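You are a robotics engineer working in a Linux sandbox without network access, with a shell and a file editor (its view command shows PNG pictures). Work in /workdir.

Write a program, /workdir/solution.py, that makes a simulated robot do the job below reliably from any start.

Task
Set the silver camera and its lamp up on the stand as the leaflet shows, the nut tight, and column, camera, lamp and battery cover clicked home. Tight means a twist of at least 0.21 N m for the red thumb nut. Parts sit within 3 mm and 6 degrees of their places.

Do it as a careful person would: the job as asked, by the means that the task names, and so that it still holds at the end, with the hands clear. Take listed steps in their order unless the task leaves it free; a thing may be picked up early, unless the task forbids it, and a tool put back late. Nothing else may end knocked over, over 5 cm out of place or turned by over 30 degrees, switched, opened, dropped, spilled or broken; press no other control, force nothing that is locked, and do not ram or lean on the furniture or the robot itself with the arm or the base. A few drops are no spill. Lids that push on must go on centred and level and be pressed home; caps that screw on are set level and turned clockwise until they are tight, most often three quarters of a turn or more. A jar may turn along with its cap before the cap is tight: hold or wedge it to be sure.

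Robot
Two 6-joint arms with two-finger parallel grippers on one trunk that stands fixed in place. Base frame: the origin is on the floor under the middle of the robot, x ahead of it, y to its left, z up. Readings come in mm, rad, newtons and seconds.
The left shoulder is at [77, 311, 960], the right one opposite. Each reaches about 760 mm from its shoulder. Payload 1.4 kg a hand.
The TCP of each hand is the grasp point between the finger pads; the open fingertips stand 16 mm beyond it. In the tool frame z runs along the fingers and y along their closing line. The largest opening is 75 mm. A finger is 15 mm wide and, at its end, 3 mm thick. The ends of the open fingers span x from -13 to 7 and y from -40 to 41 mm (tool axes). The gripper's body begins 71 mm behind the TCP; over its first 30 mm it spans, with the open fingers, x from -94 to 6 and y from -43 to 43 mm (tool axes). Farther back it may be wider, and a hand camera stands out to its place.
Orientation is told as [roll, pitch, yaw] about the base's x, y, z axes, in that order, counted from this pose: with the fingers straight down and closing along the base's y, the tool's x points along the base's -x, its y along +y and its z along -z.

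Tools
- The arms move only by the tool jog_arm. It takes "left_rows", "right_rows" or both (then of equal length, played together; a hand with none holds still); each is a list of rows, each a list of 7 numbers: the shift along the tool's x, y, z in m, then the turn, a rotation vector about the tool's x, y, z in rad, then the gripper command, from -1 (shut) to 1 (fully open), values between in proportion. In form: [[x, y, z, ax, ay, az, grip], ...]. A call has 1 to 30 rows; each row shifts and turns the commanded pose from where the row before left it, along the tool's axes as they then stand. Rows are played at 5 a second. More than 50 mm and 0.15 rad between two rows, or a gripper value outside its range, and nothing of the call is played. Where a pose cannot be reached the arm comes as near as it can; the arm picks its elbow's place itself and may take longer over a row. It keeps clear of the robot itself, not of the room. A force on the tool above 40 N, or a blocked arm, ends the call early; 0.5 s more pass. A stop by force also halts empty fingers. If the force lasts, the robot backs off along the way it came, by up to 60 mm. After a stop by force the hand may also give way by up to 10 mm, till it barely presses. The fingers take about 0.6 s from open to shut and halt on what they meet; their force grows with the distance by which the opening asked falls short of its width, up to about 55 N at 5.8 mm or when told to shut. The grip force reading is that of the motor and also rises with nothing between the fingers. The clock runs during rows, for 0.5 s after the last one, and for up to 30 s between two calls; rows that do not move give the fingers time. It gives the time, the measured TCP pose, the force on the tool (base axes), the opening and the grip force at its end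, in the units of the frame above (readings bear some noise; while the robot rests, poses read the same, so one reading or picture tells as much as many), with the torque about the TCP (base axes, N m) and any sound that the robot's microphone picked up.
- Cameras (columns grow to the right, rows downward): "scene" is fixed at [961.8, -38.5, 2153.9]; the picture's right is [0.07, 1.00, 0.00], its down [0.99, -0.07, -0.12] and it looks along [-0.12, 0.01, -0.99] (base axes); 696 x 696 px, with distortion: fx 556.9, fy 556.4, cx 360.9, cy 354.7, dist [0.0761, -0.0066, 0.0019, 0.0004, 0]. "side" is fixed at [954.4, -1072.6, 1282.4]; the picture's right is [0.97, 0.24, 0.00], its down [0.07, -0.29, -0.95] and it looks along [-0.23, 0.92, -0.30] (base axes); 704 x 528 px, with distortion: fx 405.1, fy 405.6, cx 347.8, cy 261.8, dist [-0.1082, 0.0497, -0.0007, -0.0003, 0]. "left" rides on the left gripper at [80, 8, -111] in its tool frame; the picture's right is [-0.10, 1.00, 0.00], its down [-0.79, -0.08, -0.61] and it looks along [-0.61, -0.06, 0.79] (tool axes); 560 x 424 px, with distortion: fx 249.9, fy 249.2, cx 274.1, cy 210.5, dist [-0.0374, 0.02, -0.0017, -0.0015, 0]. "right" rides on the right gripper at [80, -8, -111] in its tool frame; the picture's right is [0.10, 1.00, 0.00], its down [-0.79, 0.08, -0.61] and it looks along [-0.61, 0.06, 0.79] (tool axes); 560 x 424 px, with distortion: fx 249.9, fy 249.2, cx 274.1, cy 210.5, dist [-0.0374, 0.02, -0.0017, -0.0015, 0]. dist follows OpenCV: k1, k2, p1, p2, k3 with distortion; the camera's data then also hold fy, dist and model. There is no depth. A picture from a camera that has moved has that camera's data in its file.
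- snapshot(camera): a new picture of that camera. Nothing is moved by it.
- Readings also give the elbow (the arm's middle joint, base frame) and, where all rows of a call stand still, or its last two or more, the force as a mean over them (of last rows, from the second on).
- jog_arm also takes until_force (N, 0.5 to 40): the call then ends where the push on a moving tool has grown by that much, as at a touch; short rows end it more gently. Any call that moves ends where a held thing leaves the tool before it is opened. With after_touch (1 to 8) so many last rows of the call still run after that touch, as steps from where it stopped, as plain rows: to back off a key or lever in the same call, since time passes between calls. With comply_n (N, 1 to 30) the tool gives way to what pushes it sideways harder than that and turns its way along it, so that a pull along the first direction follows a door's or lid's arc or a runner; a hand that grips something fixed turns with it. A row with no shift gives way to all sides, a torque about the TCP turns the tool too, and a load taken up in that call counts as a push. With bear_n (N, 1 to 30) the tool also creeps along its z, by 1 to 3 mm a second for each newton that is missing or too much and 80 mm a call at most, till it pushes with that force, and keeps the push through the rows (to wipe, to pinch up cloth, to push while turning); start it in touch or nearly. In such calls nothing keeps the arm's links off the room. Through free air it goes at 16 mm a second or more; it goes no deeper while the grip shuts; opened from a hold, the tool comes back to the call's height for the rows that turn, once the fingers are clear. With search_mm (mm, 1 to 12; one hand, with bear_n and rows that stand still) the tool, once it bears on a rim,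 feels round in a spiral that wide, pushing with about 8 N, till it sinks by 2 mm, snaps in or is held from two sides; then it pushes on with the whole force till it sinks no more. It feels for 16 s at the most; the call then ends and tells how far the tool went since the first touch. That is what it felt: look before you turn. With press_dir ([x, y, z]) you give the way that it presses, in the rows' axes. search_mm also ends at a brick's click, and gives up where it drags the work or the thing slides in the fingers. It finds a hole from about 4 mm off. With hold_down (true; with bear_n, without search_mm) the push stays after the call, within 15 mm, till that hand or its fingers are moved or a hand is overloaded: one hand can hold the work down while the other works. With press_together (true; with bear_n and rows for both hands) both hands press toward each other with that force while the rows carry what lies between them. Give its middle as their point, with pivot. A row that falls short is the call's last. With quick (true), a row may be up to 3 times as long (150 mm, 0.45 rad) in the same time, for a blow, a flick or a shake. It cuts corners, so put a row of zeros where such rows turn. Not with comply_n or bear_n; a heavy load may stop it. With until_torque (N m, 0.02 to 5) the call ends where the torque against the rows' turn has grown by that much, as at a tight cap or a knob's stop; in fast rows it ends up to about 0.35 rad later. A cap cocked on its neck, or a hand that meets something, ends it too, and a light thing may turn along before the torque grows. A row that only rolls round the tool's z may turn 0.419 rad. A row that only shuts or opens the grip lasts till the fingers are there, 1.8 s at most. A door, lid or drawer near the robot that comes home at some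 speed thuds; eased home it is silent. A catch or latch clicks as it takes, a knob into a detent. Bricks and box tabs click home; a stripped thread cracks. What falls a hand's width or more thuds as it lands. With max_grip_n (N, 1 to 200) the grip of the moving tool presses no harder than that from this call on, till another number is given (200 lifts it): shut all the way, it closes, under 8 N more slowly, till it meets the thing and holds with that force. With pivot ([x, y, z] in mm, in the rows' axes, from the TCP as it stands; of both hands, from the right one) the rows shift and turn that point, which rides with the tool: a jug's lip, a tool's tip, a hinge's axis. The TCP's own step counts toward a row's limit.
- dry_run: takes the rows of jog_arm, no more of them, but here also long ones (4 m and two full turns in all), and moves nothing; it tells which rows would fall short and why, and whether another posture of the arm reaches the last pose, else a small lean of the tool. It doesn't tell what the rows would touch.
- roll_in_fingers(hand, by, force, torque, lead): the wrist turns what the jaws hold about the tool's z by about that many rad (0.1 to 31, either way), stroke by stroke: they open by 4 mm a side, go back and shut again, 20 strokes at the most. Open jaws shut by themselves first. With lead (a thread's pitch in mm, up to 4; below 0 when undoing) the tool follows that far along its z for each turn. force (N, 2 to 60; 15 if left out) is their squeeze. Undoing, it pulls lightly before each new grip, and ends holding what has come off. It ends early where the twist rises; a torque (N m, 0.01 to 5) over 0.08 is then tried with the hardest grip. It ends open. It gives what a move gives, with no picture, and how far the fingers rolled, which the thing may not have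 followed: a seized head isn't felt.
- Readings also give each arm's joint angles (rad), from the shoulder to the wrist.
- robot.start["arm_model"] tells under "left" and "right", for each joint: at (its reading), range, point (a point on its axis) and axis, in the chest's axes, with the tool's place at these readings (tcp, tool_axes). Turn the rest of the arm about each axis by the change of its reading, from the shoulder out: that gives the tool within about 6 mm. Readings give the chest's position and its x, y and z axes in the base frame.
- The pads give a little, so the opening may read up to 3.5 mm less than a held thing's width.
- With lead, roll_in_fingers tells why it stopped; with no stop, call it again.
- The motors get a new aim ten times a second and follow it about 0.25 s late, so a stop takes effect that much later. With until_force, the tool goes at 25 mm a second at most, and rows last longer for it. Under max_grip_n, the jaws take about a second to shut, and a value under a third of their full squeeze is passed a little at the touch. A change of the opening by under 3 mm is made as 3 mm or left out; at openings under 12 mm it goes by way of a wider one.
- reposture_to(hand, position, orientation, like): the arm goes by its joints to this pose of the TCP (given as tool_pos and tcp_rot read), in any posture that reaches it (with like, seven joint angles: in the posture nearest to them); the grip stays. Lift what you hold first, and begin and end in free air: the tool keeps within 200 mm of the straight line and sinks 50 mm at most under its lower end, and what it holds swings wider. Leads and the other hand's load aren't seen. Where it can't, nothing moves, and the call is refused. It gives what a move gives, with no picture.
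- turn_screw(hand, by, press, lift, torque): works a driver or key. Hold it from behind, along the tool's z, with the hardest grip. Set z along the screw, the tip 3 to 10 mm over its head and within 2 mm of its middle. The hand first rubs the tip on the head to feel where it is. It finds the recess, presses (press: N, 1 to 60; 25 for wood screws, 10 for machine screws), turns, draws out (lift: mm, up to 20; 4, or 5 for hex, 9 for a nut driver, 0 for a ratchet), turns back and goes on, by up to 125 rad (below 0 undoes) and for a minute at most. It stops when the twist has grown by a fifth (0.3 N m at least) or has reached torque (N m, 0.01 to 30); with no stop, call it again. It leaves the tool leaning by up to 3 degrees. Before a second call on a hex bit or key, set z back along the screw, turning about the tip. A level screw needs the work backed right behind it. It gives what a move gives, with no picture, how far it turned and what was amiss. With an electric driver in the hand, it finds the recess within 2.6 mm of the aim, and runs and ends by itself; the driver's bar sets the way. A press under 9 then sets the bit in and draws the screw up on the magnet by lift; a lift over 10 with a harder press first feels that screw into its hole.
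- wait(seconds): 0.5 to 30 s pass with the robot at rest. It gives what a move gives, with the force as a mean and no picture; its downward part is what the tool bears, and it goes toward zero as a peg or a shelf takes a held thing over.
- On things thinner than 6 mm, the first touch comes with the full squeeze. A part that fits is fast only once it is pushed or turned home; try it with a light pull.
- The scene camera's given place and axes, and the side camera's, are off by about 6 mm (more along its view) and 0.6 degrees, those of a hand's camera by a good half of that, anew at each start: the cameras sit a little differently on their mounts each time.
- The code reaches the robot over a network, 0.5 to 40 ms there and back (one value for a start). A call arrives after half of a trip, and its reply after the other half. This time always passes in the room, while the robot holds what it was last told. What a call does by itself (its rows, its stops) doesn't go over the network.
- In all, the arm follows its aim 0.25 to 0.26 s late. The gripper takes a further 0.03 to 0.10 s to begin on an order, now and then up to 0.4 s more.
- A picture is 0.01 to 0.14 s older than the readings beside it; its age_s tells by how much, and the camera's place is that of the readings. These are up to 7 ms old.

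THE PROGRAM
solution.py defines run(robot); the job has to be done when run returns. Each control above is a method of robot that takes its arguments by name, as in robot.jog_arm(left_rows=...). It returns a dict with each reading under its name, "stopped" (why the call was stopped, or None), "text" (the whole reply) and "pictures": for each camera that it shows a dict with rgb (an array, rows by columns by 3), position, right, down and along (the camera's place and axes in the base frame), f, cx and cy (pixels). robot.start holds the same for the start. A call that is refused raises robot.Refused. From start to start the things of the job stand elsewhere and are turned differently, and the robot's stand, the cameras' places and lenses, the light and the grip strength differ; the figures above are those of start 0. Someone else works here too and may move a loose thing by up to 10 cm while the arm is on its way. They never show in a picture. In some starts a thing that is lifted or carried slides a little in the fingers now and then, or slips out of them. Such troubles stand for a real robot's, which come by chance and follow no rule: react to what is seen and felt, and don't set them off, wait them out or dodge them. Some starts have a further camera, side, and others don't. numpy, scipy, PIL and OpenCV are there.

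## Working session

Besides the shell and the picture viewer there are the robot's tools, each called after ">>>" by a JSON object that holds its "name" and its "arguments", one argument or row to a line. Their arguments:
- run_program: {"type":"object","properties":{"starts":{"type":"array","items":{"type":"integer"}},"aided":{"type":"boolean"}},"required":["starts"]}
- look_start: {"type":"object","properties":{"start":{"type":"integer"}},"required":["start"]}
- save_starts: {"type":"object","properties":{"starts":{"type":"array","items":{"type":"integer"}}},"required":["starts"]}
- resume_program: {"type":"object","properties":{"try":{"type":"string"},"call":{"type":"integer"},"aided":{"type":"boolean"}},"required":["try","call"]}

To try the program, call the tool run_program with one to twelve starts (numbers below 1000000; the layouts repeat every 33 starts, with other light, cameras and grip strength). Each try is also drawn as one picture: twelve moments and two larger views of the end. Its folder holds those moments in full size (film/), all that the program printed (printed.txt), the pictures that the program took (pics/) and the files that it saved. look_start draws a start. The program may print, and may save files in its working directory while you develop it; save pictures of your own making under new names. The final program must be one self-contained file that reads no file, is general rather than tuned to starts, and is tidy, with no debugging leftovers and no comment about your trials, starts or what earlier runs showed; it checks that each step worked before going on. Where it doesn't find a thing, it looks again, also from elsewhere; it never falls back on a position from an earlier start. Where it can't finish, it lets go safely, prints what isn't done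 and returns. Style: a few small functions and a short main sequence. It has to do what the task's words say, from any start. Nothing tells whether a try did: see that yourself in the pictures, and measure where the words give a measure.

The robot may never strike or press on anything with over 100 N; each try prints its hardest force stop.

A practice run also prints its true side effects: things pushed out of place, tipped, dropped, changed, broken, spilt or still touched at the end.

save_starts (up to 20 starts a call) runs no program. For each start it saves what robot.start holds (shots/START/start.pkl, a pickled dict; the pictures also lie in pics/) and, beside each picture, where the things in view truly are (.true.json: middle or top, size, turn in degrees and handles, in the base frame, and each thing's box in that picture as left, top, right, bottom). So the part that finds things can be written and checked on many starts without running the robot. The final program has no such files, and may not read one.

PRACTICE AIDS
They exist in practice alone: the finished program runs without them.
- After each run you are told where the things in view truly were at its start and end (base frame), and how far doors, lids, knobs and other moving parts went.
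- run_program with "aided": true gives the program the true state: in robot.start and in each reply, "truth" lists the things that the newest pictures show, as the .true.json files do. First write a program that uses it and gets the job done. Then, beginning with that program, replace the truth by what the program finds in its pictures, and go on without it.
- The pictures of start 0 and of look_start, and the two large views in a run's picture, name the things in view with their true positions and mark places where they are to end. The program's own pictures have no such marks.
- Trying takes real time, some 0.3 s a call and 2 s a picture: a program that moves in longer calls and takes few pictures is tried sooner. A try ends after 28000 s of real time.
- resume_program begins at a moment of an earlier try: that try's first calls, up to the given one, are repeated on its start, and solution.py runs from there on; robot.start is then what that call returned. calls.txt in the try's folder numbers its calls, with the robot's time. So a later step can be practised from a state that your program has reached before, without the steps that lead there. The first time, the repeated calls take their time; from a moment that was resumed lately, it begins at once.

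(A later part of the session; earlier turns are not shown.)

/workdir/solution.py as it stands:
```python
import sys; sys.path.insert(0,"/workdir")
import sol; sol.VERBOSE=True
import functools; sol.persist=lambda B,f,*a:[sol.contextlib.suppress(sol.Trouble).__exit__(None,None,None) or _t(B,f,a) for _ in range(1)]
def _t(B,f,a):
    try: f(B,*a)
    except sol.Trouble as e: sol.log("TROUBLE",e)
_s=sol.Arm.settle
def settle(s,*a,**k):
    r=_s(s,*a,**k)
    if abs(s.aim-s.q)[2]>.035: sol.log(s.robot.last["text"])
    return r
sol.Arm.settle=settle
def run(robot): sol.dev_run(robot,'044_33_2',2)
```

```bash
cd /workdir && cat stub.sh && ./stub.sh && cat solution.py && python -c "import sol; print('ok')" && wc -l src/*.py && cat sol.py
```

```text
#!/bin/bash
# stub.sh [checkpoint] : development stub
printf 'import sys; sys.path.insert(0,"/workdir")\nimport sol\ndef run(robot): sol.dev_run(robot,%s,%s)\n' "${1:-None}" "${2:-99}" > /workdir/solution.py
import sys; sys.path.insert(0,"/workdir")
import sol
def run(robot): sol.dev_run(robot,None,99)
ok
   184 src/a_geom.py
    39 src/b_hand.py
   198 src/c_vision.py
   127 src/d_parts.py
    88 src/e_chain.py
    73 src/f_belief.py
   182 src/g_arm.py
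   139 src/h_find.py
   147 src/i_world.py
   161 src/j_space.py
    89 src/k_grasp.py
   190 src/l_moves.py
   133 src/m_survey.py
   187 src/n_route.py
   298 src/o_fit.py
    70 src/p_main.py
  2305 total
# development harness: executed inside solution.py's namespace
import resource,glob,sys,pickle,time,json,os
for _f in sorted(glob.glob('/workdir/src/[a-y]_*.py')): exec(compile(open(_f).read(),_f,'exec'))
np.set_printoptions(precision=3,suppress=True,linewidth=220)
_LOG=open('log.txt','w',buffering=1) if '/runs/' in os.getcwd() else sys.stdout
def log(*a): print(*[' '.join('%.*f'%(3 if abs(x).max()<.3 else 1,v) for v in x).join('[]') if isinstance(x,np.ndarray) and x.ndim==1 and len(x) else x for x in a],file=_LOG)
_N=[0]
def debug_picture(bench,pic,camera,s=2):
    _N[0]+=1; view=inv(camera.place())
    im=cv2.resize((255*(pic.rgb[:,:,::-1]/255)**.7).astype(np.uint8),None,fx=s,fy=s,interpolation=cv2.INTER_CUBIC)
    for p in bench.parts:
        l=Outline(pic,p.shape,view@p.place(),bench.occluders(camera,[p]),2.5)
        for x in l.pixels: cv2.circle(im,tuple(np.round((x*s+(s-1)/2)*8).astype(int).tolist()),5,(0,255,0),-1,cv2.LINE_AA,3)
    if camera.parent: im=im[::-1,::-1]
    cv2.imwrite('o%03d.jpg'%_N[0],im,[cv2.IMWRITE_JPEG_QUALITY,88]); log('  pic o%03d'%_N[0],'call',_CALLS[0])
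_CALLS=[0]
class Spy:
    def __init__(s,r): s.r=r; s.start=r.start; s.Refused=r.Refused; s.last=r.start; s.truth=None
    def __getattr__(s,n):
        f=getattr(s.r,n)
        def g(**k):
            d=f(**k); _CALLS[0]+=1
            if n=='snapshot': s.truth=d.get('truth')
            if n not in('dry_run','snapshot'):
                s.last=d
                extra=[l for l in d['text'].split('\n') if l and not l.startswith(('stops so far','time_s','left_','right_','chest','left joints allow','right joints allow'))]
                if extra and n!='snapshot': log('  [%d]'%_CALLS[0],n,extra)
            return d
        return g
NAMES={'photo stand foot':'foot','camera bracket':'bracket','green battery':'battery','amber filter':'filter','white diffuser':'diffuser','square column':'column','red thumb nut':'nut','silver camera':'camera','black photo lamp':'lamp','blue battery cover':'cover','camera parts holder':'holder'}
def truepose(t):
    n=NAMES[t['name']]; T=pose(t['centre'])@turn(Z,t['yaw'])@turn(X,t['tilt'] if t['tilt']>80 else 0)
    return T@pose(-SHAPES[n].middle)
def truth_of(s):
    out={}
    for f in glob.glob(f'/workdir/shots/{s}/pics/*.true.json'):
        for x in json.load(open(f))['things']: out[(x['name'],tuple(x['centre']))]=x
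    return list(out.values())
def start_no(): return int(os.getcwd().split('start')[-1].split('_')[0])
def truth_poses(s=None):
    P={}
    for t in truth_of((start_no() if s is None else s)%33):
        if t['name'] in NAMES: n=NAMES[t['name']]; P[n if n not in P else n+'2']=truepose(t)
    return P
def from_truth(bench,s=None):
    for k,T in truth_poses(s).items():
        p=bench.kit[k]; tl=3 if k in('filter','diffuser') else 1 if k in('column','camera') else .05
        a=adjoint(inv(T)@pose(apply(T,p.shape.middle))); p.reset(None,T,a@spread(1,1,.2,tl,tl,1)@a.T); p.known=SURE
    return bench.kit
def report(B):
    TP=truth_poses(); off=pose(TP['foot'][:3,3]-B.foot.place()[:3,3]); line='REPORT %d off %s'%(start_no(),off[:2,3].round())
    for k,p in B.kit.items():
        if p.known<SURE: line+=' %s:%s'%(k,'MR'[p.known]); continue
        best=(1e9,0,0)
        for kk,T in TP.items():
            if kk.rstrip('2')==p.name:
                for a in np.arange(0,360,{'foot':180,'cover':180,'nut':3,'battery':3}.get(p.name,360)):
                    d=np.linalg.norm(apply(off,p.centre())-apply(T,p.shape.middle)); e=np.linalg.norm(rotvec(inv(T@turn(Z,a))@p.place()))/DEG; best=min(best,(d+e,d,e))
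        if best[1]>5 or best[2]>4: line+=' %s(%d,%d)'%(k,*best[1:])
    log(line,'calls',_CALLS[0],'pics',_N[0])
def sc(T): return twist_of(T)/[1,1,1,DEG,DEG,DEG]
def tool(p,az,tilt): return pose(p)@turn(Z,az)@turn(Y,-tilt)@FINGERS_DOWN
def view_pose(t,az,tilt,dist=170,off=22):
    T=tool([0,0,0],az,tilt); a=(37.6-off)*DEG
    return pose(np.array(t)-apply(T,np.array([80,0,-111])+dist*np.array([-np.sin(a),0,np.cos(a)])))@T

class Fake:
    def __init__(s,n): s.start=pickle.load(open(f'/workdir/shots/{n}/start.pkl','rb'))
def bystanders(P):
    f=P['foot'].place()[:3,3]; out=[]
    s=Shape(); s.solid(np.concatenate([np.c_[disc(d),[z]*20] for d,z in ((300,0),(300,90),(260,140),(160,170),(40,204))])); out.append((s.done(),shift(f[0]+259,f[1]-130,760)))
    for d,h,x,y in ((220,82,25,-485),(200,40,245,185)):
        s=Shape(); s.prism(disc(d),0,h); out.append((s.done(),shift(f[0]+x,f[1]+y,760)))
    s=Shape(); s.solid(np.r_[box_corners(-220,220,-110,100,0,0),box_corners(-220,220,-10,60,275,275)]); out.append((s.done(),shift(f[0]+88,f[1]+478,760)@turn(Z,-48)))
    return out

def save(B,label,*extra):
    os.makedirs('/workdir/ck',exist_ok=True); r=B.robot
    for o in (B,*B.arms): o.robot=None
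    name=os.getcwd().split('/')[-1][:3]+'_'+label
    pickle.dump((B,extra,_CALLS[0],_N[0]),open(f'/workdir/ck/{name}.pkl','wb')); log('CHECKPOINT',name,'call',_CALLS[0])
    for o in (B,*B.arms): o.robot=r
def load(robot,name):
    B,extra,_CALLS[0],_N[0]=pickle.load(open(f'/workdir/ck/{name}.pkl','rb'))
    for o in (B,*B.arms): o.robot=robot
    for p in B.kit.values(): p.shape=SHAPES[p.name]
    return (B,*extra)
def dev_run(robot,resume=None,last=99):
    robot=Spy(robot)
    if resume: B,seats,k0=load(robot,resume)
    else:
        B=Bench(robot); seats=seats_of(B.kit); k0=-1; find_scenery(B); survey(B); report(B)
    steps=[(install,seat) for seat in seats]; steps.insert(3,(screw_tight,B.kit['nut']))
    for k in range(k0,min(len(steps),last+1)):
        if k>k0 or not resume: save(B,'%d_%d'%(start_no(),k),seats,k)
        log('==== STEP',k,'call',_CALLS[0],time.strftime('%X'),'MB',resource.getrusage(0).ru_maxrss//1024)
        if not persist(B,*(steps[k] if k>=0 else (make_room,seats))): print('GAVE UP at step',k); break
    with contextlib.suppress(Trouble): hands_off(B)
    log('END call',_CALLS[0],time.strftime('%X'))
VERBOSE=False
```

>>> {"name": "run_program", "arguments": {
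  "starts": [33,45,51,53,2,20]
}}

```text
start 33: the program ran to its end; ended at 3450 s after 792 calls; force stops 0; side effects: ps nut on the floor; picture: runs/047_start33/film.png
truly, at the start (base frame, mm): photo stand foot middle [577.0, 52.0, 782.0], turned -91.0 degrees; camera bracket middle [431.0, 65.0, 782.0], turned -122.0 degrees; green battery middle [392.0, -198.0, 785.0], turned -26.0 degrees; green battery middle [556.0, -68.0, 785.0], turned 138.0 degrees; amber filter middle [467.0, -158.0, 807.0], turned -93.0 degrees; white diffuser middle [467.0, -248.0, 816.0], turned -93.0 degrees; square column middle [549.0, -147.0, 831.0], turned -93.0 degrees; red thumb nut middle [418.0, 255.0, 768.0], turned 34.0 degrees; silver camera middle [581.0, 198.0, 782.0], turned 173.0 degrees; black photo lamp middle [492.0, 290.0, 795.0], turned -90.0 degrees; blue battery cover middle [486.0, 208.0, 766.0], turned 82.0 degrees; blue washing bowl middle [590.0, -430.0, 801.0], turned 0.0 degrees; camera parts holder middle [502.0, -205.0, 771.0], turned -93.0 degrees; photo stand leaflet middle [655.0, 529.0, 893.0], turned -47.0 degrees
truly, at the end (base frame, mm): photo stand foot middle [577.0, 52.0, 782.0], turned -91.0 degrees; camera bracket middle [576.0, 52.0, 891.0], turned -92.0 degrees; green battery middle [392.0, -198.0, 785.0], turned -26.0 degrees; green battery middle [556.0, -68.0, 785.0], turned 138.0 degrees; amber filter middle [467.0, -158.0, 807.0], turned -92.0 degrees; white diffuser middle [467.0, -248.0, 816.0], turned -92.0 degrees; square column middle [577.0, 52.0, 837.0], turned -91.0 degrees; red thumb nut middle [-671.0, 80.0, 15.0], turned 146.0 degrees; silver camera middle [581.0, 198.0, 782.0], turned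 173.0 degrees; black photo lamp middle [492.0, 290.0, 795.0], turned -90.0 degrees; blue battery cover middle [486.0, 208.0, 766.0], turned 82.0 degrees; camera parts holder middle [502.0, -204.0, 771.0], turned -92.0 degrees; blue washing bowl middle [590.0, -430.0, 801.0], turned 0.0 degrees; bracket rest middle [430.0, 48.0, 767.0], turned -99.0 degrees
Trouble: the nut is not seen in its place.
Trouble: the nut is not seen in its place.
Trouble: the nut is not seen in its place.
Trouble: the nut is not seen in its place.
Trouble: the nut is not seen in its place.
Trouble: the nut is not seen in its place.
Trouble: the nut is not seen in its place.
Trouble: the nut is not seen in its place.
GAVE UP at step 2

start 45: the program ran to its end; ended at 2594 s after 791 calls; force stops 0; side effects: none; picture: runs/047_start45/film.png
truly, at the start (base frame, mm): photo stand foot middle [513.0, 71.0, 782.0], turned -86.0 degrees; camera bracket middle [376.0, 99.0, 782.0], turned -80.0 degrees; green battery middle [436.0, -293.0, 785.0], turned 77.0 degrees; green battery middle [530.0, -271.0, 785.0], turned -105.0 degrees; amber filter middle [477.0, -126.0, 807.0], turned -82.0 degrees; white diffuser middle [493.0, -215.0, 816.0], turned -82.0 degrees; square column middle [556.0, -99.0, 831.0], turned -82.0 degrees; red thumb nut middle [500.0, 250.0, 768.0], turned -98.0 degrees; silver camera middle [568.0, 233.0, 782.0], turned 75.0 degrees; black photo lamp middle [428.0, 260.0, 784.0], turned 2.0 degrees; blue battery cover middle [359.0, 359.0, 766.0], turned 90.0 degrees; blue washing bowl middle [540.0, -430.0, 801.0], turned 0.0 degrees; photo stand leaflet middle [605.0, 528.0, 893.0], turned -48.0 degrees; camera parts holder middle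 [520.0, -165.0, 771.0], turned -82.0 degrees
truly, at the end (base frame, mm): photo stand foot middle [513.0, 71.0, 782.0], turned -86.0 degrees; camera bracket middle [513.0, 71.0, 891.0], turned -85.0 degrees; green battery middle [436.0, -293.0, 785.0], turned 77.0 degrees; green battery middle [530.0, -271.0, 785.0], turned -105.0 degrees; amber filter middle [477.0, -126.0, 807.0], turned -82.0 degrees; white diffuser middle [494.0, -215.0, 816.0], turned -82.0 degrees; square column middle [513.0, 71.0, 837.0], turned -87.0 degrees; red thumb nut middle [191.0, -8.0, 54.0], turned -26.0 degrees; silver camera middle [568.0, 233.0, 782.0], turned 75.0 degrees; black photo lamp middle [428.0, 260.0, 784.0], turned 2.0 degrees; blue battery cover middle [359.0, 359.0, 766.0], turned 90.0 degrees; blue washing bowl middle [540.0, -430.0, 801.0], turned 0.0 degrees; bracket rest middle [376.0, 99.0, 767.0], turned -80.0 degrees; camera parts holder middle [520.0, -165.0, 771.0], turned -82.0 degrees; photo stand leaflet middle [605.0, 528.0, 893.0], turned -48.0 degrees
Trouble: the bracket does not go in.
Trouble: the nut does not go in.
Trouble: the nut is not seen in its place.
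Trouble: the nut is not seen in its place.
Trouble: the nut is not seen in its place.
Trouble: the nut is not seen in its place.
Trouble: the fingers missed the nut.
Trouble: the fingers missed the nut.
Trouble: the fingers missed the nut.
Trouble: the fingers missed the nut.
Trouble: the fingers missed the nut.
Trouble: the fingers missed the nut.
Trouble: the fingers missed the nut.
Trouble: the fingers missed the nut.
GAVE UP at step 3

start 51: the program ran to its end; ended at 1401 s after 555 calls; force stops 0; side effects: none; picture: runs/047_start51/film.png
truly, at the start (base frame, mm): photo stand foot middle [540.0, 31.0, 782.0], turned -93.0 degrees; camera bracket middle [381.0, 63.0, 778.0], turned -124.0 degrees; green battery middle [416.0, -297.0, 785.0], turned 76.0 degrees; green battery middle [329.0, -119.0, 767.0], turned -107.0 degrees; amber filter middle [405.0, -130.0, 807.0], turned -90.0 degrees; white diffuser middle [408.0, -220.0, 816.0], turned -90.0 degrees; square column middle [486.0, -115.0, 831.0], turned -90.0 degrees; red thumb nut middle [338.0, 296.0, 768.0], turned -168.0 degrees; silver camera middle [545.0, 225.0, 782.0], turned 136.0 degrees; black photo lamp middle [380.0, 223.0, 784.0], turned -6.0 degrees; blue battery cover middle [351.0, 393.0, 766.0], turned -81.0 degrees; bracket rest middle [397.0, 36.0, 767.0], turned -100.0 degrees; camera parts holder middle [441.0, -175.0, 771.0], turned -90.0 degrees; photo stand leaflet middle [605.0, 528.0, 893.0], turned -48.0 degrees
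truly, at the end (base frame, mm): photo stand foot middle [540.0, 31.0, 782.0], turned -93.0 degrees; camera bracket middle [540.0, 31.0, 891.0], turned -91.0 degrees; green battery middle [416.0, -297.0, 785.0], turned 76.0 degrees; green battery middle [329.0, -119.0, 767.0], turned -107.0 degrees; amber filter middle [406.0, -130.0, 807.0], turned -90.0 degrees; white diffuser middle [408.0, -220.0, 816.0], turned -90.0 degrees; square column middle [540.0, 31.0, 837.0], turned -93.0 degrees; red thumb nut middle [576.0, 33.0, 780.0], turned 12.0 degrees; silver camera middle [545.0, 225.0, 782.0], turned 136.0 degrees; black photo lamp middle [380.0, 223.0, 784.0], turned -6.0 degrees; blue battery cover middle [351.0, 393.0, 766.0], turned -81.0 degrees; camera parts holder middle [441.0, -175.0, 771.0], turned -90.0 degrees; blue washing bowl middle [540.0, -430.0, 801.0], turned 0.0 degrees; photo stand leaflet middle [605.0, 528.0, 893.0], turned -48.0 degrees; bracket rest middle [397.0, 36.0, 767.0], turned -100.0 degrees
truly, parts that move: candle box lid turns from 0 (shut) to 170 (open) degrees: -0 at the start, -0 to -0 on the way, -0 at the end
Trouble: the nut is not seen in its place.
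Trouble: the nut is not seen in its place.
Trouble: the nut is not seen in its place.
Trouble: the fingers missed the nut.
Trouble: the fingers missed the nut.
Trouble: the fingers missed the nut.
Trouble: the fingers missed the nut.
Trouble: the fingers missed the nut.
Trouble: the fingers missed the nut.
Trouble: the fingers missed the nut.
Trouble: the fingers missed the nut.
GAVE UP at step 3

start 53: the program ran to its end; ended at 1423 s after 581 calls; force stops 0; side effects: ps nut on the floor; picture: runs/047_start53/film.png
truly, at the start (base frame, mm): photo stand foot middle [541.0, -84.0, 782.0], turned -90.0 degrees; camera bracket middle [429.0, -98.0, 782.0], turned -85.0 degrees; green battery middle [504.0, -441.0, 785.0], turned 43.0 degrees; green battery middle [584.0, -198.0, 785.0], turned 98.0 degrees; amber filter middle [432.0, -274.0, 807.0], turned -86.0 degrees; white diffuser middle [441.0, -364.0, 816.0], turned -86.0 degrees; square column middle [512.0, -254.0, 831.0], turned -86.0 degrees; red thumb nut middle [405.0, 36.0, 768.0], turned 7.0 degrees; silver camera middle [624.0, 85.0, 782.0], turned 84.0 degrees; black photo lamp middle [451.0, 116.0, 795.0], turned -81.0 degrees; blue battery cover middle [550.0, 73.0, 766.0], turned -114.0 degrees; camera parts holder middle [471.0, -317.0, 771.0], turned -86.0 degrees; bracket rest middle [429.0, -98.0, 767.0], turned -85.0 degrees; photo stand leaflet middle [655.0, 378.0, 893.0], turned -48.0 degrees
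truly, at the end (base frame, mm): photo stand foot middle [541.0, -84.0, 782.0], turned -90.0 degrees; camera bracket middle [541.0, -84.0, 891.0], turned -89.0 degrees; green battery middle [504.0, -441.0, 785.0], turned 43.0 degrees; green battery middle [614.0, -240.0, 785.0], turned -175.0 degrees; amber filter middle [432.0, -274.0, 807.0], turned -86.0 degrees; white diffuser middle [441.0, -364.0, 816.0], turned -86.0 degrees; square column middle [541.0, -84.0, 837.0], turned -89.0 degrees; red thumb nut middle [-660.0, -186.0, 15.0], turned -21.0 degrees; silver camera middle [624.0, 85.0, 782.0], turned 84.0 degrees; black photo lamp middle [451.0, 116.0, 795.0], turned -81.0 degrees; blue battery cover middle [619.0, -177.0, 766.0], turned -117.0 degrees; camera parts holder middle [471.0, -317.0, 771.0], turned -86.0 degrees; bracket rest middle [429.0, -98.0, 767.0], turned -85.0 degrees; photo stand leaflet middle [655.0, 378.0, 893.0], turned -48.0 degrees
Trouble: the column does not go in.
Trouble: the nut is not seen in its place.
Trouble: the nut is not seen in its place.
Trouble: the fingers missed the nut.
Trouble: the fingers missed the nut.
Trouble: the fingers missed the nut.
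Trouble: the fingers missed the nut.
Trouble: the fingers missed the nut.
Trouble: the fingers missed the nut.
Trouble: the fingers missed the nut.
Trouble: the fingers missed the nut.
GAVE UP at step 3

start 2: the program ran to its end; ended at 1631 s after 584 calls; force stops 0; side effects: none; picture: runs/047_start2/film.png
truly, at the start (base frame, mm): photo stand foot middle [582.0, -101.0, 782.0], turned -96.0 degrees; camera bracket middle [465.0, -43.0, 779.0], turned 90.0 degrees; green battery middle [407.0, -302.0, 785.0], turned 118.0 degrees; green battery middle [631.0, -340.0, 785.0], turned -120.0 degrees; amber filter middle [473.0, -309.0, 807.0], turned -93.0 degrees; white diffuser middle [472.0, -399.0, 816.0], turned -93.0 degrees; square column middle [555.0, -298.0, 831.0], turned -93.0 degrees; red thumb nut middle [407.0, 147.0, 768.0], turned 25.0 degrees; silver camera middle [579.0, 78.0, 782.0], turned -68.0 degrees; black photo lamp middle [494.0, 125.0, 795.0], turned -90.0 degrees; blue battery cover middle [469.0, 45.0, 767.0], turned 30.0 degrees; photo stand leaflet middle [655.0, 378.0, 893.0], turned -48.0 degrees; camera parts holder middle [507.0, -356.0, 771.0], turned -93.0 degrees; blue washing bowl middle [590.0, -580.0, 801.0], turned 0.0 degrees
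truly, at the end (base frame, mm): photo stand foot middle [582.0, -101.0, 782.0], turned -96.0 degrees; camera bracket middle [582.0, -101.0, 891.0], turned -98.0 degrees; green battery middle [407.0, -302.0, 785.0], turned 118.0 degrees; green battery middle [631.0, -340.0, 785.0], turned -120.0 degrees; amber filter middle [473.0, -310.0, 807.0], turned -93.0 degrees; white diffuser middle [471.0, -400.0, 816.0], turned -93.0 degrees; square column middle [582.0, -101.0, 837.0], turned -96.0 degrees; red thumb nut middle [541.0, -101.0, 780.0], turned 141.0 degrees; silver camera middle [579.0, 78.0, 782.0], turned -68.0 degrees; black photo lamp middle [494.0, 125.0, 795.0], turned -90.0 degrees; blue battery cover middle [470.0, 45.0, 766.0], turned 30.0 degrees; camera parts holder middle [507.0, -357.0, 771.0], turned -93.0 degrees; bracket rest middle [434.0, -115.0, 767.0], turned -85.0 degrees; photo stand leaflet middle [655.0, 378.0, 893.0], turned -48.0 degrees
Trouble: the nut does not go in.
Trouble: the nut is not seen in its place.
Trouble: the nut is not seen in its place.
Trouble: the nut is not seen in its place.
Trouble: the fingers missed the nut.
Trouble: the fingers missed the nut.
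Trouble: the fingers missed the nut.
Trouble: the fingers missed the nut.
Trouble: the fingers missed the nut.
Trouble: the fingers missed the nut.
Trouble: the fingers missed the nut.
Trouble: the fingers missed the nut.
GAVE UP at step 3

start 20: the program ran to its end; ended at 2652 s after 1381 calls; force stops 0; side effects: none; picture: runs/047_start20/film.png
truly, at the start (base frame, mm): photo stand foot middle [541.0, -84.0, 782.0], turned -90.0 degrees; camera bracket middle [429.0, -98.0, 782.0], turned -85.0 degrees; green battery middle [504.0, -441.0, 785.0], turned 43.0 degrees; green battery middle [584.0, -198.0, 785.0], turned 98.0 degrees; amber filter middle [432.0, -274.0, 807.0], turned -86.0 degrees; white diffuser middle [441.0, -364.0, 816.0], turned -86.0 degrees; square column middle [512.0, -254.0, 831.0], turned -86.0 degrees; red thumb nut middle [405.0, 36.0, 768.0], turned 7.0 degrees; silver camera middle [624.0, 85.0, 782.0], turned 84.0 degrees; black photo lamp middle [451.0, 116.0, 795.0], turned -81.0 degrees; blue battery cover middle [550.0, 73.0, 766.0], turned -114.0 degrees; photo stand leaflet middle [655.0, 378.0, 893.0], turned -48.0 degrees; camera parts holder middle [471.0, -317.0, 771.0], turned -86.0 degrees; blue washing bowl middle [590.0, -580.0, 801.0], turned 0.0 degrees
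truly, at the end (base frame, mm): photo stand foot middle [540.0, -85.0, 782.0], turned -90.0 degrees; camera bracket middle [540.0, -85.0, 891.0], turned -89.0 degrees; green battery middle [542.0, -160.0, 944.0], turned 124.0 degrees; green battery middle [542.0, -130.0, 944.0], turned -11.0 degrees; amber filter middle [432.0, -274.0, 807.0], turned -86.0 degrees; white diffuser middle [441.0, -364.0, 816.0], turned -86.0 degrees; square column middle [540.0, -85.0, 837.0], turned -90.0 degrees; red thumb nut middle [540.0, -85.0, 900.0], turned -94.0 degrees; silver camera middle [624.0, 85.0, 782.0], turned 84.0 degrees; black photo lamp middle [532.0, -145.0, 926.0], turned -90.0 degrees; blue battery cover middle [479.0, 379.0, 766.0], turned 60.0 degrees; camera parts holder middle [471.0, -317.0, 771.0], turned -86.0 degrees; bracket rest middle [429.0, -98.0, 767.0], turned -85.0 degrees; photo stand leaflet middle [656.0, 378.0, 893.0], turned -48.0 degrees
Trouble: the fingers do not get round the lamp.
Trouble: the fingers do not get round the lamp.
Trouble: the fingers do not get round the lamp.
Trouble: the fingers do not get round the lamp.
Trouble: the battery is not seen where it was.
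Trouble: the cover is held awkwardly.
Trouble: the cover is held awkwardly.
Trouble: the cover does not go in.
Trouble: no room to put the cover down.
Trouble: the cover has left the fingers.
Trouble: the cover is not found.
Trouble: the cover is not found.
Trouble: the fingers missed the cover.
GAVE UP at step 7
```

```bash
cd /workdir && cat src/a_geom.py src/b_hand.py src/d_parts.py src/e_chain.py
```

```text
import collections
import contextlib
import functools
import itertools
import operator

import cv2
import numpy as np
from scipy.spatial import ConvexHull
from scipy.spatial.distance import cdist
from scipy.spatial.transform import Rotation

DEG = np.pi / 180
X, Y, Z = np.eye(3)


# ---------------------------------------------------------------- poses (4 x 4, mm)

def pose(p=(0, 0, 0), R=None):
    T = np.eye(4)
    T[:3, 3] = p
    if R is not None:
        T[:3, :3] = R
    return T


def shift(x=0, y=0, z=0):
    return pose((x, y, z))


def rotation(vector):
    return cv2.Rodrigues(np.asarray(vector, float))[0]


def rotvec(R):
    return Rotation.from_matrix(R[:3, :3]).as_rotvec()


def turn(axis, degrees):
    return pose(R=rotation(np.asarray(axis) * degrees * DEG))


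def inv(T):
    return pose(-T[:3, :3].T @ T[:3, 3], T[:3, :3].T)


def apply(T, points):
    return np.asarray(points) @ T[:3, :3].T + T[:3, 3]


def expand(twist):
    return pose(twist[:3], rotation(twist[3:]))


def twist_of(T):
    return np.r_[T[:3, 3], rotvec(T)]


def skew(v):
    return np.array([[0, -v[2], v[1]], [v[2], 0, -v[0]], [-v[1], v[0], 0]])


def adjoint(T):
    R = T[:3, :3]
    return np.block([[R, skew(T[:3, 3]) @ R], [np.zeros((3, 3)), R]])


def unit(v):
    v = np.asarray(v, float)
    return v / (np.sqrt((v * v).sum(-1, keepdims=True)) + 1e-12)


def blend(A, B, s):
    return pose(A[:3, 3] + s * (B[:3, 3] - A[:3, 3]), A[:3, :3] @ rotation(s * rotvec(inv(A) @ B)))


def heading(v):
    return np.degrees(np.arctan2(v[1], v[0]))


def angle(a, b):
    return np.degrees(np.arccos(np.clip(unit(a) @ unit(b), -1, 1)))


def spread(*sigmas):
    """Covariance of a twist from three lengths (mm) and three angles (degrees)."""
    return np.diag((np.array(sigmas, float) * [1, 1, 1, DEG, DEG, DEG]) ** 2)


# ---------------------------------------------------------------- shapes

def rect(w, d, radius=0, x=0, y=0):
    """Counter-clockwise outline of a rectangle, its corners rounded by radius."""
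    arc = np.linspace(0, 90, 5) if radius else [0]
    return np.array([(x + sx * (w / 2 - radius) + radius * np.cos((90 * k + a) * DEG),
                      y + sy * (d / 2 - radius) + radius * np.sin((90 * k + a) * DEG))
                     for k, (sx, sy) in enumerate([(1, 1), (-1, 1), (-1, -1), (1, -1)]) for a in arc])


def disc(diameter, x=0, y=0, n=20):
    a = np.arange(n) * 2 * np.pi / n
    return np.c_[x + np.cos(a) * diameter * .504, y + np.sin(a) * diameter * .504]


class Shape:
    """Convex solids, which hide and collide, and the edges that a camera can see on them."""

    def __init__(self):
        self.solids, self.rows, self.glass = [], [], False

    def edge(self, at, a, b, n1, n2, smooth=0, bevel=0, shade=0, weight=1):
        """n1 and n2 are the normals of the faces that meet; shade is +1 where the left side is the brighter."""
        R = at[:3, :3]
        self.rows.append(np.r_[apply(at, a), apply(at, b), R @ n1, R @ n2, smooth, bevel, shade, weight])

    def solid(self, corners):
        corners = np.asarray(corners, float)
        planes = np.r_[ConvexHull(corners).equations, np.c_[np.eye(3), -corners.max(0)], np.c_[-np.eye(3), corners.min(0)]]
        planes = planes[np.unique(planes.round(4) + 0., axis=0, return_index=True)[1]]
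        self.solids.append((planes, corners))

    def prism(self, outline, z0, z1, at=np.eye(4), bevel=0, top=1, bottom=1, sides=1):
        """top, bottom and sides weigh those edges; 0 leaves them out."""
        n = len(outline)
        low, high = np.c_[outline, [z0] * n], np.c_[outline, [z1] * n]
        normals = unit(np.cross(np.roll(low, -1, 0) - low, Z))
        for i in range(n):
            j = (i + 1) % n
            self.edge(at, high[i], high[j], normals[i], Z, 0, bevel, 0, top)
            self.edge(at, low[i], low[j], normals[i], -Z, 0, bevel, 0, bottom)
            smooth = normals[i] @ normals[j] > .8
            self.edge(at, low[j], high[j], normals[i], normals[j], smooth, 0 if smooth else bevel, 0, sides)
        self.solid(apply(at, np.r_[low, high]))

    def mark(self, outline, z, at=np.eye(4), shade=-1, weight=1.5):
        """A darker (-1) or brighter (+1) figure on a face that looks along +z."""
        points = np.c_[outline, [z] * len(outline)]
        for a, b in zip(points, np.roll(points, -1, 0)):
            self.edge(at, a, b, Z, Z, 0, 0, shade, weight)

    def add(self, other, at):
        for r in other.rows:
            self.edge(at, r[:3], r[3:6], r[6:9], r[9:12], *r[12:])
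        for planes, corners in other.solids:
            self.solids.append((planes @ inv(at), apply(at, corners)))
        return self

    def done(self):
        rows = np.array([r for r in self.rows if r[-1] > 0]).reshape(-1, 16)
        self.a, self.b, self.n1, self.n2 = np.split(rows[:, :12], 4, 1)
        self.smooth, self.bevel, self.shade, self.weight = rows[:, 12:].T
        self.corners = np.concatenate([c for _, c in self.solids])
        self.middle = (self.corners.min(0) + self.corners.max(0)) / 2
        self.radius = np.linalg.norm(self.corners - self.middle, axis=1).max()
        return self

    def hides(self, eye, points, grow):
        """Which points lie behind the shape (grown by so many mm), seen from the eye."""
        hidden = np.zeros(len(points), bool)
        rays = points - eye
        along = np.clip(rays @ (self.middle - eye) / (rays * rays).sum(1), 0, 1)
        near = np.linalg.norm(eye + along[:, None] * rays - self.middle, axis=1) < self.radius + 2 * abs(grow)
        if near.any() and not self.glass:
            for planes, _ in self.solids:
                rate = rays[near] @ planes[:, :3].T
                rate[abs(rate) < 1e-9] = 1e-9
                t = (grow - planes[:, :3] @ eye - planes[:, 3]) / rate
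                enter = np.where(rate < 0, t, 0).max(1)
                hidden[near] |= enter < np.where(rate > 0, t, 1).min(1).clip(max=1)
        return hidden

    def gap(self, points):
        """A lower bound of each point's distance from the shape; negative inside."""
        return np.min([(p[:, :3] @ points.T + p[:, 3:]).max(0) for p, _ in self.solids], 0)

    def edge_points(self, index, fraction, eye):
        """Points on edges as the eye sees them: a rounded edge lies a little inside the sharp one."""
        a, b, n1, n2 = self.a[index], self.b[index], self.n1[index], self.n2[index]
        points = a + fraction[:, None] * (b - a)
        ray = eye - points
        both = ((n1 * ray).sum(1) > 0) & ((n2 * ray).sum(1) > 0)
        rim = unit(np.cross(b - a, ray))
        rim *= np.sign((rim * (n1 + n2)).sum(1))[:, None]
        return points + self.bevel[index, None] * (np.where(both[:, None], unit(n1 + n2), rim) - n1 - n2), ~both
def box_corners(x0, x1, y0, y1, z0, z1):
    return np.array(list(itertools.product((x0, x1), (y0, y1), (z0, z1))), float)


def finger_shape(side):
    """One finger in the tool frame, its pad in the plane y = 0."""
    shape, mirror = Shape(), np.array([1, side, 1.])
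    sections = [(16.5, 2, -6), (11, 3, -9.4), (-12.7, 7.3, -26), (-35, 16.5, -41), (-49, 22.5, -60), (-58, 23.5, -90)]
    rings = [box_corners(back, 6.6, 0, thick, z, z) * mirror for z, thick, back in sections]
    for a, b in zip(rings, rings[1:]):
        shape.solid(np.r_[a, b])
    shape.solid(box_corners(-94, 6.6, 0, 24, -70, -56) * mirror)
    shape.solid(box_corners(*((-94, -60) if side > 0 else (-30, 6.6)), -38, 0, -70, -59) * mirror)
    outer = [(6.6, 0, 16.5), (6.6, 2, 16.5), (6.6, 7.3, -12.7)] + (
        [(6.6, 22.3, -48.5), (6.6, 23.9, -58)] if side > 0 else [(6.6, 22.9, -50.3), (6.6, 23, -64)])
    inner = [(3.6, 0, 16.5), (-9.4, 0, 11), (-25.5, 0, -12), (-40.6, 0, -35)]
    for line in (np.array(outer) * mirror, np.array(inner) * mirror):
        for a, b in zip(line, line[1:]):
            shape.edge(np.eye(4), a, b, X, X)
    return shape.done()


def palm_shape():
    shape = Shape()
    shape.solid(box_corners(-94, 4, -43, 43, -95, -70))
    shape.solid(box_corners(-76, -12, -32, 32, -205, -95))
    return shape.done()


FINGERS = {side: finger_shape(side) for side in (1, -1)}
PALM = palm_shape()
MOUNT = {'left': pose([80.3, 8, -110.8], rotation([-.4955, -.5475, 1.601])),
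         'right': pose([80.3, -8.3, -111.3], rotation([-.5323, -.4838, 1.4147]))}
MOUNT_SPREAD = spread(2.5, 2.5, 4, .25, .25, .25)


def gripper(T, opening):
    """The pieces of a hand whose tool frame is T."""
    return [(FINGERS[side], T @ shift(y=side * opening / 2)) for side in (1, -1)] + [(PALM, T)]
# ---------------------------------------------------------------- the parts (origin bottom centre, z up, front -y)

TABLE = 760
FRONT, BACK, UNDER = turn(X, 90), turn(X, -90) @ turn(Z, 180), turn(X, 180)


def foot_shape(s):
    s.prism(rect(180, 110, 29.4), 0, 13, bevel=3.8, bottom=.4)
    s.prism(rect(44, 35.7, 4.6), 13, 45, bottom=.5)
    s.mark(rect(22.6, 16.6), 45)


def column_shape(s):
    s.prism(rect(22, 16), 0, 110.2)
    s.prism(rect(16.1, 11.2), 110.2, 117, bevel=.5)
    s.prism(disc(5.6), 117, 130)


def bracket_shape(s):
    s.prism(rect(200, 36, 6), 0, 9.1, bevel=1.6)
    s.mark(rect(16.6, 11.6), 9.1)
    for x in (-68, 60):
        s.prism(rect(16, 10, 0, x), 9.1, 15.6, top=.5, bottom=.5, sides=.5)
        s.mark(rect(13.2, 7.2, 0, x), 17, shade=1)


def nut_shape(s):
    s.prism(disc(29.8), 0, 17.3)
    s.mark(disc(7.5), 17.3)


def lamp_shape(s):
    s.prism(rect(69.8, 29, 0, 0, .4), 0, 70, bevel=3.9)
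    for side in (-1, 1):
        s.mark(disc(16.6, 15 * side), 70)
        s.prism(rect(3.5, 20.5, 0, 34.7 * side, -22.9), 0, 62)
        for y, thick in ((-24, 4), (-31.5, 3)):
            s.prism(rect(5, thick, 0, 30.5 * side, y), 4.3, 60.5, top=0, bottom=0, sides=.3)
    s.prism(rect(66, 19, 0, 0, -23.6), 0, 4.3, sides=0, top=.3)
    s.mark(rect(16.8, 10.9), 0, UNDER)


def camera_shape(s):
    s.prism(rect(96.5, 31.4), 0, 57.7, bevel=5.8)
    s.mark(rect(62.4, 44, 0, -10.1, 28.8), 15.3, BACK)
    s.prism(disc(43.9, 11.7, 27.3), 15.7, 19.8, FRONT)
    s.prism(disc(32.7, 11.7, 27.3), 19.8, 28.7, FRONT)
    s.mark(rect(17.2, 10.8), 0, UNDER)
    s.mark(rect(15.7, 32.4, 0, -35.7, 23.3), 16.2, FRONT)
    s.prism(disc(10.2, -33), 57.7, 60, top=.5, bottom=.5)


def cover_shape(s):
    s.prism(rect(58.3, 26.2, 3.5), 0, 13.6, bevel=2.5)
    s.mark(rect(51, 19), 0, UNDER)


def battery_shape(s):
    s.prism(disc(13.8), 0, 34.7, top=.4)
    s.prism(disc(13.8), 34.7, 48.3, bottom=0)


def filter_shape(s, top=83):
    s.prism(rect(64, 3), 0, 63.4)
    s.prism(rect(21.1, 3), 63.4, top, bottom=0)


def diffuser_shape(s):
    filter_shape(s, 100)


def holder_shape(s):
    s.prism(rect(190, 140, 8), 0, 22, bevel=1.3, bottom=.5)
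    for x in (0, 55):
        s.mark(disc(16.3, x, 45), 22)


def rings(*sizes):
    return np.concatenate([np.c_[disc(diameter), [z] * 20] for diameter, z in sizes])


def bowl_shape(s):
    s.solid(rings((184, 0), (220, 81)))
    s.mark(disc(216, n=40), 82, shade=0)


def plates_shape(s):
    s.solid(rings((200, 0), (200, 33)))
    s.mark(disc(198, n=40), 34, shade=1)


def dome_shape(s):
    s.solid(rings((300, 0), (300, 90), (260, 140), (160, 170), (40, 204)))
    s.mark(disc(292, n=60), 88, shade=0, weight=1)
    s.mark(disc(45), 184, shade=0, weight=4)
    s.glass = True


def leaflet_shape(s):
    s.prism(rect(420, 306, 0, 0, 153), -2, 0, shift(y=-96) @ turn(X, 60), bottom=0, sides=0)
    s.prism(rect(420, 193), 0, 2, bottom=0, sides=0)
    s.solid(np.r_[box_corners(-130, 130, -85, 96, 0, 0), box_corners(-130, 130, 10, 15, 170, 170)])


def make(build):
    shape = Shape()
    build(shape)
    return shape.done()


SHAPES = {build.__name__[:-6]: make(build) for build in (
    foot_shape, column_shape, bracket_shape, nut_shape, lamp_shape, camera_shape, cover_shape, battery_shape,
    filter_shape, diffuser_shape, holder_shape, bowl_shape, plates_shape, dome_shape, leaflet_shape)}

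# For each thing: its colour, the turn after which it looks the same, and how it may lie (tilt, height of its support).
UP = [(np.eye(4), 0)]
FACES = [(turn(X, 90), 0), (turn(X, -90), 0)]
SIDES = [(turn(Y, 90), 0), (turn(Y, -90), 0)]
LEANING = [(np.eye(4), 14), (turn(X, 30), 0), (turn(X, -30), 0), (turn(X, 15), 2), (turn(X, -15), 2)]
Kind = collections.namedtuple('Kind', 'tone period rests')
KINDS = dict(leaflet=Kind('grey', 360, UP), plates=Kind('grey', 0, UP), bowl=Kind('teal', 0, UP), dome=Kind('wood', 0, UP),
             foot=Kind('dark', 360, UP), holder=Kind('wood', 360, UP), bracket=Kind('grey', 360, UP + LEANING),
             lamp=Kind('dark', 360, UP + FACES), camera=Kind('grey', 360, UP + FACES), cover=Kind('blue', 360, UP + [(UNDER, 0)] + FACES[:1]),
             nut=Kind('red', 0, UP), battery=Kind('green', 360, UP + FACES[:1]),
             column=Kind('any', 360, UP + FACES[:1] + SIDES[:1]), filter=Kind('amber', 360, FACES[:1]), diffuser=Kind('grey', 360, FACES[:1]))
BYSTANDERS = ('leaflet', 'plates', 'bowl', 'dome')
IN_HOLDER = dict(column=shift(-60, 45, 6), filter=shift(-45, -36, 6), diffuser=shift(45, -33.5, 6))
# ---------------------------------------------------------------- kinematics

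def spin(axis, angles):
    """Rotation matrices about one axis."""
    K = skew(axis)
    return np.eye(3) + np.sin(angles)[..., None, None] * K + (1 - np.cos(angles))[..., None, None] * (K @ K)


def wrap(a):
    return (a + np.pi) % (2 * np.pi) - np.pi


def swing(a, b, axis):
    """The angle that turns a into b about the axis."""
    return np.arctan2((np.cross(a, b) * axis).sum(-1), (a * b).sum(-1) - (a * axis).sum(-1) * (b * axis).sum(-1))


class Chain:
    """One arm's six joints: a turn of the base, three pitches in one plane, the wrist's yaw and its roll."""
    USED = [0, 1, 3, 4, 5, 6]

    def __init__(self, start, side):
        model = start['arm_model'][side]
        chest = pose(start['chest position'], Rotation.from_matrix(np.transpose(start['chest axes'])).as_matrix())
        self.rest, self.range, points, axes = (np.array(model[k], float)[self.USED] for k in ('at', 'range', 'point', 'axis'))
        self.points, self.axes = apply(chest, points), unit(axes) @ chest[:3, :3].T
        self.tool = chest @ pose(model['tcp'], Rotation.from_matrix(np.transpose(model['tool_axes'])).as_matrix())
        self.wrist = self.points[4] + self.axes[4] * ((self.points[5] - self.points[4]) @ self.axes[4])

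    def links(self, q):
        """How each link has moved from the model's rest, for any number of postures."""
        q = np.asarray(q) - self.rest
        out = np.zeros(q.shape + (4, 4))
        out[..., 3, 3] = 1
        for j in range(6):
            R = out[..., j, :3, :3] = spin(self.axes[j], q[..., j])
            out[..., j, :3, 3] = self.points[j] - R @ self.points[j]
            if j:
                out[..., j, :, :] = out[..., j - 1, :, :] @ out[..., j, :, :]
        return out

    def forward(self, q):
        return self.links(q)[..., 5, :, :] @ self.tool

    def joints(self, q):
        """A point on each joint's axis, and the axis."""
        links = self.links(q)
        return ((links[..., :3, :3] @ self.points[..., None])[..., 0] + links[..., :3, 3],
                (links[..., :3, :3] @ self.axes[..., None])[..., 0])

    def jacobian(self, q):
        """The tool's twist, in its own axes, for a turn of each joint."""
        (points, axes), T = self.joints(q), self.forward(q)
        return np.c_[np.cross(axes, T[:3, 3] - points) @ T[:3, :3], axes @ T[:3, :3]].T

    def solve(self, T):
        """The postures that give the tool poses T, and how many radians they keep from any limit."""
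        (p0, p1, p2, p3, _, _), (a0, pitch, _, _, a4, a5) = self.points, self.axes
        motion = T @ inv(self.tool)
        wrist = motion[..., :3, :3] @ self.wrist + motion[..., :3, 3] - p0
        base = swing(np.cross(pitch, Z), wrist, a0)
        back = spin(a0, -base)
        R, wrist = back @ motion[..., :3, :3], (back @ wrist[..., None])[..., 0] + p0
        roll_axis = R @ a5
        yaw_axis = unit(np.cross(pitch, roll_axis)) * np.sign(np.cross(pitch, a5) @ a4)
        total = swing(a4, yaw_axis, pitch)
        pitched = spin(pitch, total)
        R = np.swapaxes(pitched, -1, -2) @ R
        yaw = swing(a5, R @ a5, a4)
        roll = swing(pitch, spin(a4, -yaw) @ R @ pitch, a5)
        reach = wrist - pitched @ (self.wrist - p3) - p1
        upper, fore = np.linalg.norm(p2 - p1), np.linalg.norm(p3 - p2)
        cosine = ((reach ** 2).sum(-1) - upper ** 2 - fore ** 2) / (2 * upper * fore)
        bend, bend_at_rest = np.arccos(np.clip(cosine, -1, 1)), swing(p2 - p1, p3 - p2, pitch)
        elbow = np.sign(bend_at_rest) * bend - bend_at_rest
        shoulder = swing(p2 - p1 + spin(pitch, elbow) @ (p3 - p2), reach, pitch)
        q = self.rest + np.stack([base, shoulder, elbow, total - shoulder - elbow, yaw, roll], -1)
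        q = wrap(q - self.range.mean(1)) + self.range.mean(1)
        slack = np.minimum(q - self.range[:, 0], self.range[:, 1] - q).min(-1)
        return q, np.minimum(slack, .5 * (bend - .25) - (cosine - 1).clip(min=0))

    def weight(self, q):
        """Roughly the torque (N m) of the arm's own weight on each joint."""
        points, axes = self.joints(q)
        hand = apply(self.forward(q), [-44, 0, -100])
        places = np.array([(points[1] + points[2]) / 2, points[2], (points[2] + points[3]) / 2, points[3], points[4], hand])
        carried = (np.array([1, 1, 2, 2, 3, 5]) >= np.arange(6)[:, None]) * [.6, .9, .5, .45, .45, .75]
        return (np.cross(places - points[:, None], -Z * .00981) @ axes[..., None] * carried[..., None]).sum((1, 2))
```

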